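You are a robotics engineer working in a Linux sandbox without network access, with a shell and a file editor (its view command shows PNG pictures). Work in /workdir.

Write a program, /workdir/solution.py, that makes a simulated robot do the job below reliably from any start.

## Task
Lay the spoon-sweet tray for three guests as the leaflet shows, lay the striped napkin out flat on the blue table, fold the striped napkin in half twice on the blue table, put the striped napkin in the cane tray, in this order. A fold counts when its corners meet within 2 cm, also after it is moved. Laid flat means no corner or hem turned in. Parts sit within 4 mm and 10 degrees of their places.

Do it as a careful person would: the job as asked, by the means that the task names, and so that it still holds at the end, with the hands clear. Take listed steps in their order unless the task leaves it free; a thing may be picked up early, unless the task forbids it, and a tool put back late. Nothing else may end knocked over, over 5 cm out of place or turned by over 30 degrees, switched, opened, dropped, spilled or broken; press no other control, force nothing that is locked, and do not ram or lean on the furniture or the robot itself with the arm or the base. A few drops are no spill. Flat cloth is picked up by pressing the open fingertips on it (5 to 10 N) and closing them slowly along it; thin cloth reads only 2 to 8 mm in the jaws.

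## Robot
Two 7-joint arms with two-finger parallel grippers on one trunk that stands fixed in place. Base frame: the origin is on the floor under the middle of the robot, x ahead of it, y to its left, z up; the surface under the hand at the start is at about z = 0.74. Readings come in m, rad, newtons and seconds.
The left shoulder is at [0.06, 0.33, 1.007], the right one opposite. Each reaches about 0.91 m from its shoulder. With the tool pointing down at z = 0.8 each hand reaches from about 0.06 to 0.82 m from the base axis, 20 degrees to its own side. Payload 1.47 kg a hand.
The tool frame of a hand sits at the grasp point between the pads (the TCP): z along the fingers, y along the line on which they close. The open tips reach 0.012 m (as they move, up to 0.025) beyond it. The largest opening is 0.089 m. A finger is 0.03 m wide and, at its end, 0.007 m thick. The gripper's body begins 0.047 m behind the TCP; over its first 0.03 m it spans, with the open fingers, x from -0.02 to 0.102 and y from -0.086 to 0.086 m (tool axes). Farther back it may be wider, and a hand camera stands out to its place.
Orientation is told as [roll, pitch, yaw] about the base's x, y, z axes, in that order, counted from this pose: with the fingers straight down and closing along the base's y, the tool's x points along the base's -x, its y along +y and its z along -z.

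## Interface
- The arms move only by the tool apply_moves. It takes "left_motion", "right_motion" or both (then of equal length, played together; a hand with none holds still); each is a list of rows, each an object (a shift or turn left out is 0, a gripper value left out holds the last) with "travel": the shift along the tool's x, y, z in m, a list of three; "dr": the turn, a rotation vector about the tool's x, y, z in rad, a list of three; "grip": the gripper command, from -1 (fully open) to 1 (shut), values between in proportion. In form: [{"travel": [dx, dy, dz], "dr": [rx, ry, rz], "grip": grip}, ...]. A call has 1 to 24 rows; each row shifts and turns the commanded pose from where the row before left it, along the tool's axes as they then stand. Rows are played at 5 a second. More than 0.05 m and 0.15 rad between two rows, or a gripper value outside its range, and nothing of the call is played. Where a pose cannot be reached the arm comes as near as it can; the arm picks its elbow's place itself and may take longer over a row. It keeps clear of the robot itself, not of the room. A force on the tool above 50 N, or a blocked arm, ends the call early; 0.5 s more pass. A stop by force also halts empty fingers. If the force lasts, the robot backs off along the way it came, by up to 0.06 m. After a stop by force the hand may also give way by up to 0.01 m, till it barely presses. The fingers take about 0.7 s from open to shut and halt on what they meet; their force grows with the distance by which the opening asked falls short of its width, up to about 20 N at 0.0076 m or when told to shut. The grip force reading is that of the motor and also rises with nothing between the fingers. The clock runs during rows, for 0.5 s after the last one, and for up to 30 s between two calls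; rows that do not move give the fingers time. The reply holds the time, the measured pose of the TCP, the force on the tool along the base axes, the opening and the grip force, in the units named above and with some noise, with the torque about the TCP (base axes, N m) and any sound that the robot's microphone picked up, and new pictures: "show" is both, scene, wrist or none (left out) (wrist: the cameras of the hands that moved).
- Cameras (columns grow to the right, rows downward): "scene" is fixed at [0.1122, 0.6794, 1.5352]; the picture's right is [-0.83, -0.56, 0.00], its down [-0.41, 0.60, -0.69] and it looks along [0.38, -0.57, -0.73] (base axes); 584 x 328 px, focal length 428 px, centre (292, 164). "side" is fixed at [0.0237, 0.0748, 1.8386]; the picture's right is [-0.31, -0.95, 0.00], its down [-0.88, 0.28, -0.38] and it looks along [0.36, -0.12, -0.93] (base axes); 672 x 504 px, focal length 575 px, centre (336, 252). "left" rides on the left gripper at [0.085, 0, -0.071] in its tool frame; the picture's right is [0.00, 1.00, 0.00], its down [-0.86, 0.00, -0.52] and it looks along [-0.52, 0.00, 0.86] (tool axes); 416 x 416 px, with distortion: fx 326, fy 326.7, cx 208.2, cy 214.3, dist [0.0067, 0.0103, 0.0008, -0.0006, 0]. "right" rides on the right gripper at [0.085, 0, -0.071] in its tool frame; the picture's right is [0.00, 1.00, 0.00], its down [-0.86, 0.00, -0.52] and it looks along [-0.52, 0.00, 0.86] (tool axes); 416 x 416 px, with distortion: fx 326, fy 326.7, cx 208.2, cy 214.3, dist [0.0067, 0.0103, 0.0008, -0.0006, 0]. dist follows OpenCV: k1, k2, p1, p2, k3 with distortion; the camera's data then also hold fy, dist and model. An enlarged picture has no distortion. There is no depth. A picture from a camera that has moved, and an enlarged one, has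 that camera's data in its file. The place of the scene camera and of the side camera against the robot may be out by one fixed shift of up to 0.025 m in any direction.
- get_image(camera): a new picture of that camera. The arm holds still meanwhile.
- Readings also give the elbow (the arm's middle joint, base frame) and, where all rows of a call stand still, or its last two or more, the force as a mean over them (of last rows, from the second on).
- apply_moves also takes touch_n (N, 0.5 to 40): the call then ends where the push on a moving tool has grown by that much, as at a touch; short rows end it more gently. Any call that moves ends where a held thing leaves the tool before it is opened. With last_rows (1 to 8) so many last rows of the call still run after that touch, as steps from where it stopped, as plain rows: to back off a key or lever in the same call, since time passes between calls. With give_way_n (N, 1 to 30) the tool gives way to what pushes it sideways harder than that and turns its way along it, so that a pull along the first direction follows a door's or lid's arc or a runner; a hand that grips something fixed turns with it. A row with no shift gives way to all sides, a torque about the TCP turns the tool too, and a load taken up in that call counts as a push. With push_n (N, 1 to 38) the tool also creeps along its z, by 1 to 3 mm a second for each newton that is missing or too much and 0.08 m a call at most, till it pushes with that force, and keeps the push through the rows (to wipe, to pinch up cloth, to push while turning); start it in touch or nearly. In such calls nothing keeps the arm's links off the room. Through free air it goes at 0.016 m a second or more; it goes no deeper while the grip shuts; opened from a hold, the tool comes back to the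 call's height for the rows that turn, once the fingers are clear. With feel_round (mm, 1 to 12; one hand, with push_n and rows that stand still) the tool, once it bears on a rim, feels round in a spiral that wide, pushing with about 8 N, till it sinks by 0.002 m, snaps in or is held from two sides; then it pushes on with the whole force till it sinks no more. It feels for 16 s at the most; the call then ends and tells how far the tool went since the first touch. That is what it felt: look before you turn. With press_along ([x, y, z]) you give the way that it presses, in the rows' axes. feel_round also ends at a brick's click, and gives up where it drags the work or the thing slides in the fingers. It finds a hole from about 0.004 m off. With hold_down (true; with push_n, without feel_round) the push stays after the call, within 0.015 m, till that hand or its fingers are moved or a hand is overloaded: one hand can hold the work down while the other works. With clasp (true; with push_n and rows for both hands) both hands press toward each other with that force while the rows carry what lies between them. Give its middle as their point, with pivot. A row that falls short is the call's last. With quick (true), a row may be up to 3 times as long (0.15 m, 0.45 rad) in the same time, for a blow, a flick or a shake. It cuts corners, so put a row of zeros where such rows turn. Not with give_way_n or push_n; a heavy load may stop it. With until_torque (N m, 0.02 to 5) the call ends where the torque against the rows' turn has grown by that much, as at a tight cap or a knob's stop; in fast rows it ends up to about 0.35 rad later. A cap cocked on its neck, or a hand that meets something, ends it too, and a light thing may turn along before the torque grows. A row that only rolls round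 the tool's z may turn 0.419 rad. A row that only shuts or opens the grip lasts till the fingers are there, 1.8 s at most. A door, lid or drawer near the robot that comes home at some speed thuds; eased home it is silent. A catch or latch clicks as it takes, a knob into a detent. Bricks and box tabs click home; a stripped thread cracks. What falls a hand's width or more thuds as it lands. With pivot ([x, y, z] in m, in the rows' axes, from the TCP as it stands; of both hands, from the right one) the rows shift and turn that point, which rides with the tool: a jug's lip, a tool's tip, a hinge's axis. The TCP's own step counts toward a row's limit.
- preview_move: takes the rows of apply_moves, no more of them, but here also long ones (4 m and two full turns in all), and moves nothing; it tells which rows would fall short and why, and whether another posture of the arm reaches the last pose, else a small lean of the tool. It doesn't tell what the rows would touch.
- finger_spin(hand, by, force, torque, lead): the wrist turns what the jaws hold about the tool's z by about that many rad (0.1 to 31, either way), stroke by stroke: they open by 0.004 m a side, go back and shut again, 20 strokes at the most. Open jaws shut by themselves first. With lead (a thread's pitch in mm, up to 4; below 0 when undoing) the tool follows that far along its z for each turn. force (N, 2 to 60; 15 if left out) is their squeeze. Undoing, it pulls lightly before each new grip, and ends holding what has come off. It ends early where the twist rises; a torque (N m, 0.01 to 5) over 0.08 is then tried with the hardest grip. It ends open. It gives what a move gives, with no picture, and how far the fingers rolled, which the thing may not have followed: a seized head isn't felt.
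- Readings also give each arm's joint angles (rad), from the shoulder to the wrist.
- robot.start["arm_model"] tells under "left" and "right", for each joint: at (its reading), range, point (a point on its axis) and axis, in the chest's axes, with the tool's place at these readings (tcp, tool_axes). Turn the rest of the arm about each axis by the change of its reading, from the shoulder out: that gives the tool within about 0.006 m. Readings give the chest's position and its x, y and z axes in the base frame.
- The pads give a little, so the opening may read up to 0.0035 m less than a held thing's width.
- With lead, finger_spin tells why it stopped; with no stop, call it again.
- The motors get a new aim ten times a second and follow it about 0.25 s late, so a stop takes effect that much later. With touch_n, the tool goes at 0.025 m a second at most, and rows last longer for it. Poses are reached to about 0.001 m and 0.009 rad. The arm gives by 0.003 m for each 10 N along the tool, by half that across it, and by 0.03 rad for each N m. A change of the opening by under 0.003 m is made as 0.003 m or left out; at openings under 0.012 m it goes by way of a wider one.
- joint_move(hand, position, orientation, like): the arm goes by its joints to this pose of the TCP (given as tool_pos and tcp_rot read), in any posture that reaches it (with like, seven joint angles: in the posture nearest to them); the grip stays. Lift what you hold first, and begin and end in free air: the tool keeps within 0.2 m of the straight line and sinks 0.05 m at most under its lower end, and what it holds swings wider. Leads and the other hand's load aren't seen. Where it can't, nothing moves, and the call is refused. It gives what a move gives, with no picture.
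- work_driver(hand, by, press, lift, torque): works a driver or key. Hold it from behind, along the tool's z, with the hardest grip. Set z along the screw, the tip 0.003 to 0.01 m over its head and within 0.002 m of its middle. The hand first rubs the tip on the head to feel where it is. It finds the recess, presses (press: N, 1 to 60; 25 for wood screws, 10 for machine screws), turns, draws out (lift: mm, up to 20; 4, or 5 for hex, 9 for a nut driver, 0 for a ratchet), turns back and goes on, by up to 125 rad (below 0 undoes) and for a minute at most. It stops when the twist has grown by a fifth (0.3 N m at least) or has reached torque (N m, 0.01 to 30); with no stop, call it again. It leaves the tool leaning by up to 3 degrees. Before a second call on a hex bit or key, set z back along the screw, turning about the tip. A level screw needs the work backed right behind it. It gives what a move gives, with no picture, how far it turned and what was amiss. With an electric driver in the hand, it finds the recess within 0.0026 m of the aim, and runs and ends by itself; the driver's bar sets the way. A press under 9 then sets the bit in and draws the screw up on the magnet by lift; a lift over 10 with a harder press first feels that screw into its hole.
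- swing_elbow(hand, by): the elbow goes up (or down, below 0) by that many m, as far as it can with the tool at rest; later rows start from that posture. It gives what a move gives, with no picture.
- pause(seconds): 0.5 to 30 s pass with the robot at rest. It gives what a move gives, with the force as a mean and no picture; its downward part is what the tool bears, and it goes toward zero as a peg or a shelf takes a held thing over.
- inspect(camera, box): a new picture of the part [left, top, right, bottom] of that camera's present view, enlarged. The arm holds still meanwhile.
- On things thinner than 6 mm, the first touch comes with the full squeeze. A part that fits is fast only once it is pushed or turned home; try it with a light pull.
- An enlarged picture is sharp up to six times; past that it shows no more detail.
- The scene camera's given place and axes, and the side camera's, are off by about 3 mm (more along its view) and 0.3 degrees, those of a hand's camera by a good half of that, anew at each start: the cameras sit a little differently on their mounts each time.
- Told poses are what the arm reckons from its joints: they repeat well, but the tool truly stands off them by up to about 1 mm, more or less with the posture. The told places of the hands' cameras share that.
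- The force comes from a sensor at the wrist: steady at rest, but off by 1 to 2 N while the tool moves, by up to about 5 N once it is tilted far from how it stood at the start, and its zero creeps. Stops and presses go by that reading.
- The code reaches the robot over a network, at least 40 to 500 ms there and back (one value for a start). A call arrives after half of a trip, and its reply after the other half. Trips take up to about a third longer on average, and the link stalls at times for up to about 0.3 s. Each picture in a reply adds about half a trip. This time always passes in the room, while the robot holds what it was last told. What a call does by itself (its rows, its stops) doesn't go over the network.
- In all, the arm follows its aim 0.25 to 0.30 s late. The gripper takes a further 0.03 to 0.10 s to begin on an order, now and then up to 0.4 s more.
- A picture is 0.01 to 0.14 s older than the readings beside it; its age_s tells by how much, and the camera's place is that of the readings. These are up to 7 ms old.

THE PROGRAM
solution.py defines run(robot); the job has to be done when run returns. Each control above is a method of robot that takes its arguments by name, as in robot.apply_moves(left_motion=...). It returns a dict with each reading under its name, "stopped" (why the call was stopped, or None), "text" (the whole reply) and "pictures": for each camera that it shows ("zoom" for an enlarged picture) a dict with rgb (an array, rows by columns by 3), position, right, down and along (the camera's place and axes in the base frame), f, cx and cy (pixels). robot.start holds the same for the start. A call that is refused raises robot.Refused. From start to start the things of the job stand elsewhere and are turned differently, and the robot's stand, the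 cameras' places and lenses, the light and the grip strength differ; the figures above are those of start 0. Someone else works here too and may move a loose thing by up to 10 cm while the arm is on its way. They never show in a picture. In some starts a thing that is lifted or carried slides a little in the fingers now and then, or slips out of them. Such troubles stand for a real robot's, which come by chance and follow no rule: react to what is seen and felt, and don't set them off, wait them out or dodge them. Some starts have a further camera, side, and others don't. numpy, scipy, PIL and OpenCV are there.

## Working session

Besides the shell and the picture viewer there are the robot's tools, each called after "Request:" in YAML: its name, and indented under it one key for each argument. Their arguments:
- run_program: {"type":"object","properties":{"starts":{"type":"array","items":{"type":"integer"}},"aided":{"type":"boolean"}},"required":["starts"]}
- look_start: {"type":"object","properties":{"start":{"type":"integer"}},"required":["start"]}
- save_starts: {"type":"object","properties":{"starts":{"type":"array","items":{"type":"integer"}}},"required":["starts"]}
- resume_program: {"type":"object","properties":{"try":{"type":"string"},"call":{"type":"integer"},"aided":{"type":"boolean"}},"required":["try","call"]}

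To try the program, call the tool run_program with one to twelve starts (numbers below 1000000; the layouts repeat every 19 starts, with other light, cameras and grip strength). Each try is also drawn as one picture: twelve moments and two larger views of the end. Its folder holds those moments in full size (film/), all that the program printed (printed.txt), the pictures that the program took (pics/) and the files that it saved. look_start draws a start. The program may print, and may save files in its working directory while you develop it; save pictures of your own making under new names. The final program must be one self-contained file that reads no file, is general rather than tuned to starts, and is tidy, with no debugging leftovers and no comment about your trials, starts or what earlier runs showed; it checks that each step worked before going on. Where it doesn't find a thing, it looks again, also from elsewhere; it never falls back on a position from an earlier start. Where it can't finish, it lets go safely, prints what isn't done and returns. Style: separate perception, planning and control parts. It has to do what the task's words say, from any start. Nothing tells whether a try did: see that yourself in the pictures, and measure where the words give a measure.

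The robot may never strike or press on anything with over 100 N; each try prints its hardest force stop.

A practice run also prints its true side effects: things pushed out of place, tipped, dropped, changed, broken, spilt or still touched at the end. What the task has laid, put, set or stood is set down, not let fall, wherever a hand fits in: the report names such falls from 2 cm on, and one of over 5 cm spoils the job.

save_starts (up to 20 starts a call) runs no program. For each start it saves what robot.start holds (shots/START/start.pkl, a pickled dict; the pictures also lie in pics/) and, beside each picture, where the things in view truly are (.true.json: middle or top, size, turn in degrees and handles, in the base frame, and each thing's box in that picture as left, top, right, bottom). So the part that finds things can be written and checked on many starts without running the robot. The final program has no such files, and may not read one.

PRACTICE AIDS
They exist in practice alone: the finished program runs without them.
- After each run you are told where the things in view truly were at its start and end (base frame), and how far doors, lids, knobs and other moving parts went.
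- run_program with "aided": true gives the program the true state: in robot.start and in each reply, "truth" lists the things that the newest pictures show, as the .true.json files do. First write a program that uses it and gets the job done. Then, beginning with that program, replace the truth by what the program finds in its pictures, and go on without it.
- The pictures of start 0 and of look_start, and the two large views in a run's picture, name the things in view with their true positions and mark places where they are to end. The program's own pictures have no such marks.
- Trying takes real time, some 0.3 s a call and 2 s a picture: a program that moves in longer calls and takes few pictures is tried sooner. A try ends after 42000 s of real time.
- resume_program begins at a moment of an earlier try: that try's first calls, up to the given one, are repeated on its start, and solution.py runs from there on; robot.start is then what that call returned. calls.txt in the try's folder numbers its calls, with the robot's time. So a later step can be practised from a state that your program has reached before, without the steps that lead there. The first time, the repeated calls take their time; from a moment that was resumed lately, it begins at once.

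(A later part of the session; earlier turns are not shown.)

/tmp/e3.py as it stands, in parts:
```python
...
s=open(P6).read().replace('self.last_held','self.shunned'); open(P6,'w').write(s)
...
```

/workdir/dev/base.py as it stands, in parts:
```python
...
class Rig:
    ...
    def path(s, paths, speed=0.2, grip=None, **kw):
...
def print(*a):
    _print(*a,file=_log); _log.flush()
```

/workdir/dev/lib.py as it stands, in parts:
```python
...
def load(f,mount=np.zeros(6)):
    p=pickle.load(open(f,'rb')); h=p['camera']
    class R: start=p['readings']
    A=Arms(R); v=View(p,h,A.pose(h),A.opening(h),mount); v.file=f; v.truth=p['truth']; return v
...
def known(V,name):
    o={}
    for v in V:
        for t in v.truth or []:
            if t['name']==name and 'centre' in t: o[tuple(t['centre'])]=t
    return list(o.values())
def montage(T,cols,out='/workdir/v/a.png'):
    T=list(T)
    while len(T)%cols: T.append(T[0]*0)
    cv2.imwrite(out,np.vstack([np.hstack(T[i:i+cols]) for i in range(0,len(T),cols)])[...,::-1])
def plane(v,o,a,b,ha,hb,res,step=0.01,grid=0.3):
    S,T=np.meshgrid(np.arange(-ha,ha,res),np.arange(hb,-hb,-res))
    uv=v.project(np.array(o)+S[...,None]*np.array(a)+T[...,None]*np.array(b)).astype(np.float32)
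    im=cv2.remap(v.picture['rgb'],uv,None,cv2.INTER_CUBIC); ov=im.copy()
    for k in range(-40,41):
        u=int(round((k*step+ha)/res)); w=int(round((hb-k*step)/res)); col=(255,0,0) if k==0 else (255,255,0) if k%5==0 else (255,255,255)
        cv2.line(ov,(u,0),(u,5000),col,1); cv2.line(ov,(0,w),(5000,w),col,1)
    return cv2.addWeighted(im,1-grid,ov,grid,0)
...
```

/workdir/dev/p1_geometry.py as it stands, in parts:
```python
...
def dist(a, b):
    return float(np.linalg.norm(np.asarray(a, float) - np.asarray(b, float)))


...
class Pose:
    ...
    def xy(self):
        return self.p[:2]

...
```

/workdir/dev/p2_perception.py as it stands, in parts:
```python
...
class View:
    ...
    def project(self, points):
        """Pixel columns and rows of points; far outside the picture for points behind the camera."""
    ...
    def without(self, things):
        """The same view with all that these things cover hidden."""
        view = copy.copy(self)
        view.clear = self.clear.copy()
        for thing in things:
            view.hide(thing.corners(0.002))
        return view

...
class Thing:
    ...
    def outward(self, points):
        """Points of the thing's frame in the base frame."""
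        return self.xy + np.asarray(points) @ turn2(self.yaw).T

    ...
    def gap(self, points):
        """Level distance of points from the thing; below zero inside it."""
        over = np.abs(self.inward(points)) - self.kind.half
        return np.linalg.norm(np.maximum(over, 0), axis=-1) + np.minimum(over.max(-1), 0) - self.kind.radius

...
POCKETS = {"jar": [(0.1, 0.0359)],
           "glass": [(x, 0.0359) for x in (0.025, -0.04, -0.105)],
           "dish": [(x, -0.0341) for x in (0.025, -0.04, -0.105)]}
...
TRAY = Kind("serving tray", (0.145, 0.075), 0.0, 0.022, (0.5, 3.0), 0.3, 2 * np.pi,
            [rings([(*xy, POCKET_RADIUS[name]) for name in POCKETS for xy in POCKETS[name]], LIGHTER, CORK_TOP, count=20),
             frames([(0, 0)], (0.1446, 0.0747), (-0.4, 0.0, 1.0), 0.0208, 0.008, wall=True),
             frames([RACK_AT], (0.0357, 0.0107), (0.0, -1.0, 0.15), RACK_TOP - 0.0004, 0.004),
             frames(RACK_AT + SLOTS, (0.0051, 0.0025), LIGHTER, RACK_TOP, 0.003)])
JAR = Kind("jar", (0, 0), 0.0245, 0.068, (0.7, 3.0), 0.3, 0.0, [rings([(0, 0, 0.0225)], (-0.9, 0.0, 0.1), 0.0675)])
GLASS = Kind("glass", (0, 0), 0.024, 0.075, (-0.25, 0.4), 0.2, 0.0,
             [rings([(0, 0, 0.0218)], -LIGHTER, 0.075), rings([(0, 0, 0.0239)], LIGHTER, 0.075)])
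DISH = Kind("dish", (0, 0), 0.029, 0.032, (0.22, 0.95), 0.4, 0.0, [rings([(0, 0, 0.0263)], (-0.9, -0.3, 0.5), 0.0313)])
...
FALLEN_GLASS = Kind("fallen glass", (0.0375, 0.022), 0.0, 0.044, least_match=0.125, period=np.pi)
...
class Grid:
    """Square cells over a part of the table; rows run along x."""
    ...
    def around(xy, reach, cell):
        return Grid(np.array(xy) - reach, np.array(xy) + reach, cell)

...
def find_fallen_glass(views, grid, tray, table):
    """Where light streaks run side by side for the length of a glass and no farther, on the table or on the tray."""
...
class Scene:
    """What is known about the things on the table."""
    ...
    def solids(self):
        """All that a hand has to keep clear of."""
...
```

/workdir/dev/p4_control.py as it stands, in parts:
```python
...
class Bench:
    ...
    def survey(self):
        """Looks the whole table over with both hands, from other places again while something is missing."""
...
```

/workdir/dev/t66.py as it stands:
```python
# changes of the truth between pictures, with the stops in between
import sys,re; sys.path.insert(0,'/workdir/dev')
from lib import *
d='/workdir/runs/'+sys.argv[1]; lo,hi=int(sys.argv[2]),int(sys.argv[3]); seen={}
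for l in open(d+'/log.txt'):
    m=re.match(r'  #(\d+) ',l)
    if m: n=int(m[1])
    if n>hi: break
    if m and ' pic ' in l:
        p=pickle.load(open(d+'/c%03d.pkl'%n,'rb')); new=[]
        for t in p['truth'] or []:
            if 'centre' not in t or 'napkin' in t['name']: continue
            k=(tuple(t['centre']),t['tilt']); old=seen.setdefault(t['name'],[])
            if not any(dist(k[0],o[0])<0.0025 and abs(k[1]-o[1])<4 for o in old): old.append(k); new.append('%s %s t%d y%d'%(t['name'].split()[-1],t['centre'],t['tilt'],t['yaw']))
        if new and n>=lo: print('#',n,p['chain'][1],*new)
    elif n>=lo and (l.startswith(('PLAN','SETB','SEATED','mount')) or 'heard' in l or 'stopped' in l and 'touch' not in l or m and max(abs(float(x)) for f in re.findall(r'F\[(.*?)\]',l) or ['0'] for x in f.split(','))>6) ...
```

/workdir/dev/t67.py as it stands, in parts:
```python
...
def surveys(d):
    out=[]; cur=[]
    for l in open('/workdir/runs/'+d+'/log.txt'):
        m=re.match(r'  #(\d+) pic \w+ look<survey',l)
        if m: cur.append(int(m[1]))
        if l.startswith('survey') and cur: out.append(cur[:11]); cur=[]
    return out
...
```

View /workdir/v/a.png

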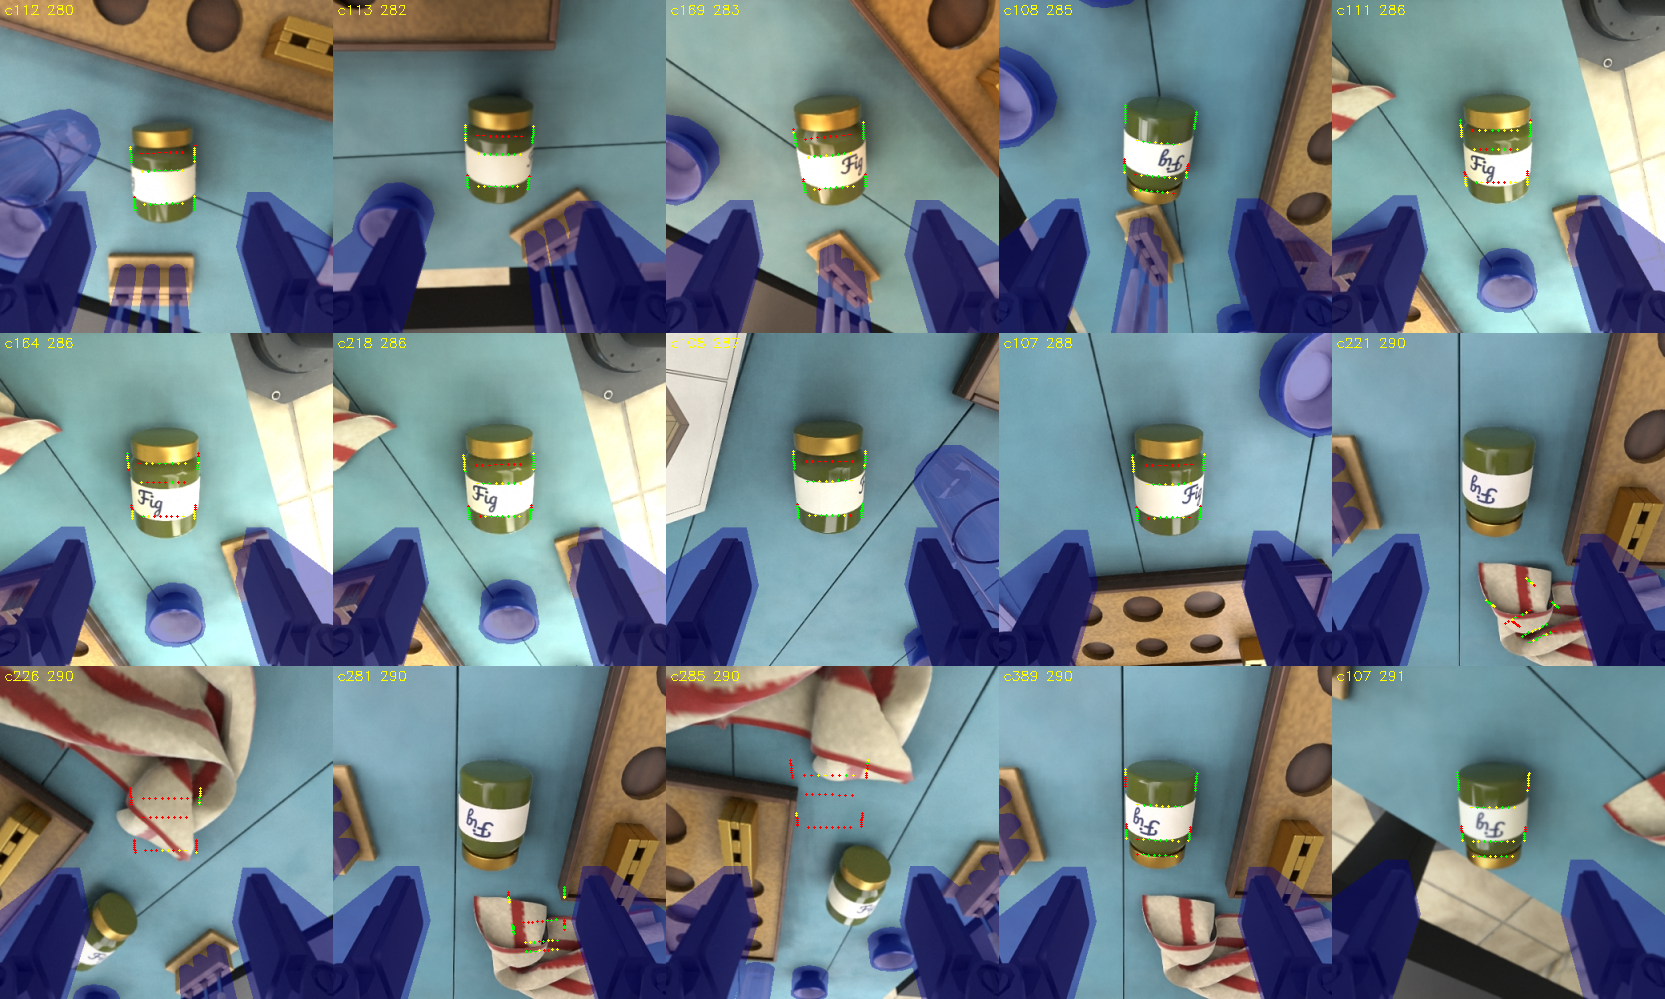

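```bash
cd /workdir/runs; for s in 065_*; do echo -n "$s: "; grep -E '^(DOWN|RACKED|SEATED)' $s/log.txt | awk '/^DOWN/{last=$0} /^(RACKED|SEATED)/{print last}' | sed -E 's/DOWN (.)[a-z]* ([0-9]+) (\[.*\]).*/\1\2\3/; s/\[0. 0.\]//; s/ +/ /g' | tr '\n' ' '; echo; done; grep -n "survey\|put_back\|set_down" 065_start288/log.txt | sed -n '/put_back/p' | cut -c1-200 | head -20
```

```text
065_start280: j0 g0 g2[0. 1.6] g2[0. 1.6] d0 d0 d0 f8[-1.5 0. ] f4[1.5 0. ] f0 
065_start281: j0 g1[ 0. -1.6] g0 g1[ 0. -1.6] d0 d0 d0 f1[ 0. -1.6] f1[ 0. -1.6] f0 
065_start282: j0 g0 g4[1.5 0. ] 
065_start283: j0 g0 
065_start284: j0 g12 g0 g0 d0 d0 d0 f5 f0 f3[-1.5 0. ] 
065_start285: j0 g0 g0 g0 d0 d0 d0 f16[0. 1.6] f0 f0 
065_start286: j0 g0 g1[ 0. -1.6] g0 d0 d0 d0 f0 f5 f0 
065_start287: j0 g0 g0 g0 d0 d0 d0 f5 f5 f0 
065_start288: j0 g2[0. 1.6] g3 g0 d0 d0 d0 f16[0. 1.6] 
065_start289: j1[ 0. -1.6] g1[ 0. -1.6] g1[ 0. -1.6] g6[ 0. -1.6] d0 d0 d0 f8[-1.5 0. ] f12[ 1.5 -1.6] f0 
065_start290: j0 g0 g0 g2[0. 1.6] d0 d0 d0 f5 f3[-1.5 0. ] f0 
065_start291: j0 g0 g1 g5 d0 d0 d0 f8[-1.5 0. ] f14 f0 
882:  #726 t1172/1431 set_down<put_back<put L P(0.4543 0.3446 h0.1815 y3.12 l0.00,0.00) F[0.2,0.0,-0.4] w0.0102 g28
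883:  #727 t1177/1437 travel<set_down<put_back L P(0.3605 0.1171 h0.1651 y1.35 l0.00,-0.00) F[0.5,0.4,-0.6] w0.0102 g27
884:  #728 t1179/1439 probe<set_down<put_back L P(0.3597 0.1183 h0.1339 y1.36 l-0.00,0.00) F[0.1,0.1,-0.4] w0.0102 g28
889:  #733 t1184/1444 probe<set_down<put_back L P(0.3604 0.1175 h0.1296 y1.36 l-0.00,0.00) F[0.3,0.2,-0.4] w0.0102 g28 touch
891:  #735 t1187/1447 let_go<set_down<put_back L P(0.3597 0.1181 h0.1699 y1.36 l-0.00,0.00) F[0.1,0.2,-0.4] w0.0250 g0
892:  #736 t1188/1447 let_go<set_down<put_back L P(0.3605 0.1180 h0.2249 y1.36 l-0.00,0.00) F[-0.3,0.1,-0.2] w0.0250 g0
```

```bash
cd /workdir/dev; cat > t76.py <<'E'
# survey replay: match/score of true and false standing parts; fallen glass peak
from t67 import *
def seated_scene(V):
    S=Scene(); tr=lambda name:known(V,name)
    t=tr('serving tray')[0]; S.tray=Thing(TRAY,np.array(t['centre'][:2]),np.radians(t['yaw']))
    for kind,name in ((JAR,'fig sweet jar'),(GLASS,'guest glass'),(DISH,'sweet dish')):
        for p in POCKETS[kind.name]:
            if any(dist(x['centre'][:2],S.tray.outward(p))<0.005 and x['tilt']<5 for x in tr(name)): S.seated.append((kind,p))
    return S
NAME={'jar':'fig sweet jar','glass':'guest glass','dish':'sweet dish'}
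if __name__=='__main__':
  for d in sys.argv[1:]:
    d,k=d.split(':'); V=[load('/workdir/runs/%s/c%03d.pkl'%(d,n)) for n in surveys(d)[int(k)]]; S=seated_scene(V); lib.note=lambda *a:None
    S.missing=lambda kind:len(POCKETS[kind.name])+1-[s[0] for s in S.seated].count(kind)
    S.survey(V,False); out=[]
    for t in S.loose:
        ok=any(dist(x['centre'][:2],t.xy)<0.012 and x['tilt']<10 for x in known(V,NAME[t.kind.name]))
        out.append('%s%s %.2f/%.2f'%('' if ok else '!',t.kind.name[0],t.match,t.score)+('' if ok else str(t.xy.round(2))))
    print(d,k,*out)
E
OMP_NUM_THREADS=1 python3 t76.py 065_start28{0,1,2,3,4,5}:0 065_start282:{1,2,3,4,5} 065_start283:{1,2,3} > /tmp/o1 & OMP_NUM_THREADS=1 python3 t76.py 065_start{286,287,288,289,290,291}:0 065_start{286,288,290,291}:{1,2} > /tmp/o2; wait; cat /tmp/o1 /tmp/o2; grep -c '^survey' ../runs/065_start282/log.txt
```

```text
065_start280 0 j 0.91/1.00 d 0.98/1.00 d 0.94/1.00 d 0.93/1.00 g 0.66/0.91 g 0.62/0.95 g 0.53/0.96
065_start281 0 j 0.96/1.00 d 0.95/1.00 d 0.94/1.00 d 0.50/0.68 g 0.68/0.95 g 0.58/0.95 g 0.57/0.97
065_start282 0 j 0.91/1.00 d 0.90/0.99 d 0.86/1.00 d 0.84/0.98 g 0.54/0.98 g 0.46/0.94 g 0.36/0.83
065_start283 0 j 0.91/0.99 d 0.91/1.00 d 0.88/0.99 d 0.86/1.00 g 0.55/0.94 g 0.52/0.90 g 0.50/0.93 !g 0.25/0.56[0.86 0.31]
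065_start284 0 j 0.93/1.00 d 0.86/1.00 d 0.84/0.99 d 0.82/0.99 g 0.61/0.95 g 0.58/0.96 g 0.57/0.98
065_start285 0 j 0.86/0.98 d 0.68/0.93 d 0.62/0.74 d 0.60/0.87 g 0.32/0.83 g 0.32/0.83 g 0.27/0.73
065_start282 1 d 0.90/1.00 d 0.90/1.00 d 0.85/0.98 !d 0.55/0.84[0.43 0.08] g 0.54/0.97 g 0.45/0.91 g 0.40/0.86
065_start282 2 d 0.89/1.00 d 0.87/1.00 d 0.85/0.98 g 0.44/0.91
065_start282 3 d 0.90/1.00 d 0.88/1.00 d 0.83/0.96
065_start282 4 d 0.89/0.99 d 0.87/1.00 d 0.83/0.96
065_start282 5 d 0.90/1.00 d 0.90/1.00 d 0.85/0.98
065_start283 1 d 0.92/1.00 d 0.89/0.99 d 0.88/1.00 g 0.57/0.94 g 0.55/0.87 g 0.53/0.93 !g 0.23/0.55[0.86 0.31]
065_start283 2 d 0.92/1.00 d 0.88/0.99 d 0.87/1.00 g 0.54/0.93 g 0.51/0.91 g 0.49/0.89 !g 0.25/0.56[0.86 0.32]
065_start283 3 d 0.91/1.00 d 0.89/0.98 d 0.87/1.00 g 0.56/0.93 !g 0.25/0.55[0.86 0.31]
065_start286 0 j 0.44/0.98 d 0.93/1.00 d 0.85/1.00 d 0.78/0.96 g 0.61/0.98 g 0.60/0.95 g 0.59/0.97
065_start287 0 j 0.96/1.00 d 0.95/1.00 d 0.95/1.00 d 0.92/1.00 g 0.65/0.96 g 0.63/0.96 g 0.58/0.99
065_start288 0 j 0.92/1.00 d 0.95/1.00 d 0.95/1.00 d 0.67/0.88 g 0.87/1.00 g 0.75/0.98 g 0.74/0.98
065_start289 0 j 0.65/1.00 d 0.94/1.00 d 0.93/1.00 d 0.92/1.00 g 0.67/0.97 g 0.61/0.97 g 0.49/0.93
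065_start290 0 j 0.89/1.00 d 0.95/1.00 d 0.95/1.00 d 0.94/1.00 g 0.70/0.94 g 0.67/0.92 g 0.56/0.91
065_start291 0 j 0.72/0.78 d 0.92/1.00 d 0.88/1.00 d 0.84/1.00 g 0.61/0.95 g 0.49/0.91 g 0.46/0.86
065_start286 1 d 0.94/1.00 d 0.81/0.96 d 0.75/0.98 !d 0.44/0.76[ 0.41 -0.  ] g 0.62/0.98 g 0.58/0.95 g 0.58/0.97
065_start286 2 d 0.93/1.00 d 0.83/0.97 d 0.76/0.99 !d 0.44/0.84[ 0.41 -0.  ] g 0.62/0.98 g 0.59/0.98 g 0.59/0.97
065_start288 1 d 0.96/1.00 d 0.95/1.00 d 0.68/0.87 !d 0.57/0.86[0.54 0.13] g 0.89/1.00 g 0.77/0.98 g 0.75/0.97
065_start288 2 d 0.96/1.00 d 0.94/1.00 d 0.68/0.87 g 0.87/1.00
065_start290 1 d 0.95/1.00 d 0.94/1.00 d 0.94/1.00 !d 0.46/0.73[0.36 0.11] g 0.69/0.93 g 0.68/0.92 g 0.59/0.91
065_start290 2 d 0.95/1.00 d 0.94/1.00 d 0.93/1.00 !d 0.47/0.76[0.36 0.11] g 0.72/0.95 g 0.59/0.92 g 0.54/0.90
065_start291 1 d 0.93/1.00 d 0.89/1.00 d 0.84/1.00 !d 0.57/0.86[ 0.4  -0.02] g 0.62/0.95 g 0.51/0.90 g 0.46/0.88
065_start291 2 d 0.93/1.00 d 0.88/1.00 d 0.82/0.99 g 0.58/0.95
13
```

```bash
cd /workdir/dev; cat > /tmp/a.py <<'E'
import sys; sys.path.insert(0,'/workdir/dev')
from t76 import *
lib.note=lambda *a:None
FALLEN_GLASS.least_match=0.0
T=[]
for d,k in (('065_start282',3),('065_start282',5),('065_start283',2),('065_start286',-1),('065_start285',-1)):
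    V=[load('/workdir/runs/%s/c%03d.pkl'%(d,n)) for n in surveys(d)[k]]; S=seated_scene(V); S.survey(V,False); S.loose=[t for t in S.loose if t.score>0.62]
    x=[x for x in known(V,'guest glass') if x['tilt']>30][-1]
    W=[v.without([s for s in S.solids() if s is not S.tray]) for v in V]
    a=find_fallen_glass(W,Grid(*S.AREA,0.0015),S.tray,S.table)[0]; b=find_fallen_glass(W,Grid.around(x['centre'][:2],0.1,0.0015),S.tray,S.table)[0]
    print(d,k,x['centre'],x['yaw'],'best',a.xy,round(float(a.match),3),'near',b.xy,round(float(b.match),3),'leaflet gap %.3f'%S.leaflet.gap(x['centre']))
    vs=sorted(W,key=lambda v:np.linalg.norm(v.project(x['centre'])-208))[:4]
    for v in vs:
        im=plane(v,x['centre'],(0,-1,0),(1,0,0),0.1,0.1,0.0007,grid=0.0); m=cv2.remap(v.clear,v.project(np.array(x['centre'])+np.dstack([*np.meshgrid(np.arange(0.1,-0.1,-0.0007),np.arange(0.1,-0.1,-0.0007),indexing='ij'),np.zeros((286,286))])).astype(np.float32),None,cv2.INTER_NEAREST)
        im[m==0]=im[m==0]*0.6; T.append(im)
montage(T[:16],4)
E
OMP_NUM_THREADS=1 python3 /tmp/a.py
```

```text
065_start282 3 [0.689, 0.429, 0.761] 46.0 best [0.687  0.4285] 0.132 near [0.6865 0.428 ] 0.128 leaflet gap 0.099
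065_start282 5 [0.689, 0.429, 0.761] 46.0 best [0.6855 0.427 ] 0.124 near [0.6865 0.428 ] 0.125 leaflet gap 0.099Traceback (most recent call last):
  File "/tmp/a.py", line 8, in <module>
    x=[x for x in known(V,'guest glass') if x['tilt']>30][-1]
      ~~~~~~~~~~~~~~~~~~~~~~~~~~~~~~~~~~~~~~~~~~~~~~~~~~~^^^^
IndexError: list index out of range
```

View /workdir/v/a.png

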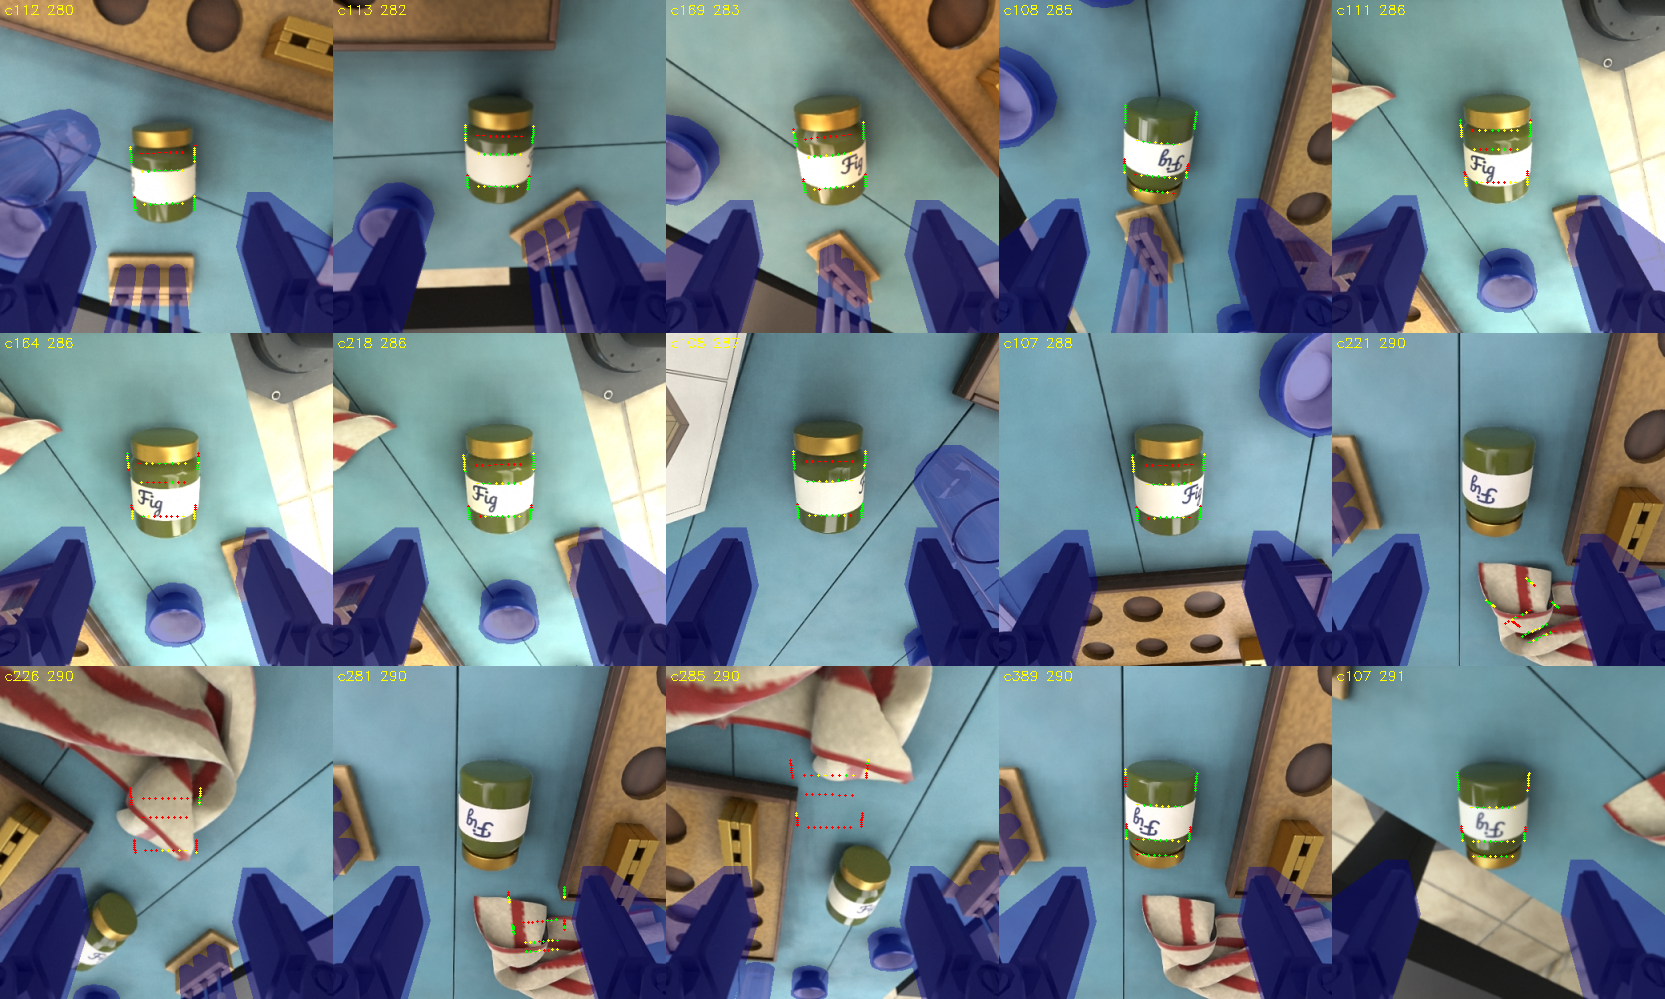

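```bash
cd /workdir/runs; grep -n -B14 -A6 "the jaws missed it" 065_start280/log.txt | sed 's/np.float..//g; s/array//g' | cut -c1-190; python3 ../dev/t66.py 065_start280 215 300 2>&1 | cut -c1-200 | head -20
```

```text
424-  #354 t709/879 let_go<seat_part<persist L P(0.4602 0.1892 h0.1455 y0.92 l0.12,0.16) F[-0.5,-0.6,0.2] w0.0645 g0
425-  #355 pic left look<seat_part<persist
426-   refresh dish [0.4623 0.19  ] [0.0017 0.0004] 0.0 1.0
427-SEATED dish [1.7332 0.3673] True
428-PLAN dish Transfer(hand='left', tilt=0.2, pick=P(0.2943 0.3614 h0.0420 y3.32 l-0.20,-0.03), place=P(0.4518 0.2541 h0.0500 y7.29 l0.11,0.17), cost=(4.024450626988567))
429-  #356 t715/886 travel<hover_over<pick L P(0.2936 0.3616 h0.1370 y3.32 l-0.20,-0.04) F[-0.3,-0.9,0.2] w0.0725 g0
430-  #357 pic left look<hover_over<pick
431-   refresh dish [0.2943 0.3614] [-0.      0.0001] 0.0 1.0
432-  #358 t716/887 pick<_pick2<seat_part L P(0.2947 0.3614 h0.0625 y3.31 l-0.19,-0.03) F[-0.3,-0.5,0.1] w0.0725 g0
433-  #359 t718/888 pick<_pick2<seat_part L P(0.2944 0.3612 h0.0416 y3.32 l-0.19,-0.04) F[-0.5,-0.4,0.1] w0.0725 g0
434-  #360 t720/890 set_opening<pick<_pick2 L P(0.2942 0.3610 h0.0415 y3.32 l-0.19,-0.04) F[-0.7,-0.7,0.1] w0.0487 g0
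435-  #361 t722/891 set_opening<let_go<pick L P(0.2942 0.3610 h0.0415 y3.32 l-0.19,-0.04) F[-0.3,-0.4,0.3] w0.0728 g0
436-  #362 t724/892 let_go<pick<_pick2 L P(0.2943 0.3611 h0.0819 y3.32 l-0.19,-0.04) F[-0.4,-0.6,0.1] w0.0728 g0
437-  #363 t725/893 let_go<pick<_pick2 L P(0.2941 0.3607 h0.1363 y3.32 l-0.19,-0.04) F[-0.4,-0.6,-0.1] w0.0728 g0
438:SETBACK the jaws missed it
439-PLAN dish Transfer(hand='left', tilt=0.2, pick=P(0.2943 0.3614 h0.0420 y3.32 l-0.20,-0.03), place=P(0.4518 0.2541 h0.0500 y7.29 l0.11,0.17), cost=(4.024431910496411))
440-  #364 t727/895 travel<hover_over<pick L P(0.2950 0.3621 h0.1372 y3.31 l-0.20,-0.04) F[-0.5,-0.5,0.0] w0.0728 g0
441-  #365 pic left look<hover_over<pick
442-   refresh dish [0.2943 0.3614] [0. 0.] 0.0 0.0
443-  #366 t729/897 survey<hover_over<pick L P(0.2941 0.3615 h0.3597 y3.31 l-0.20,-0.04) F[-0.4,-0.5,0.2] w0.0728 g0 R P(0.2496 -0.6201 h0.3605 y2.20 l-0.00,-0.01) F[0.4,1.0,0.2] w0.0887 g0
444-  #367 t732/899 survey<hover_over<pick L P(0.3724 0.3194 h0.3714 y3.11 l0.36,-0.01) F[-0.2,-0.5,0.0] w0.0887 g0 R P(0.3721 -0.4479 h0.3710 y2.78 l0.34,-0.12) F[1.3,0.9,-0.1] w0.0887 g0
SETBACK it slipped in the fingers
PLAN fallen glass Transfer(hand='left', tilt=0.0, pick=P(0.3825 0.4075 h0.0324 y4.89 l0.00,-0.00), place=P(0.5935 0.5308 h0.0324 y5.00 l0.00,-0.00), cost=np.float64(0.6315321032460299))
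PLAN glass Transfer(hand='left', tilt=0.0, pick=P(0.4801 0.5111 h0.0701 y3.58 l-0.00,-0.00), place=P(0.5206 0.2633 h0.0781 y8.51 l-0.00,0.00), cost=np.float64(0.0796356111908513))
# 274 hover_over glass [0.598, 0.503, 0.778] t0 y88
# 286 aim glass [0.52, 0.264, 0.855] t1 y140
```

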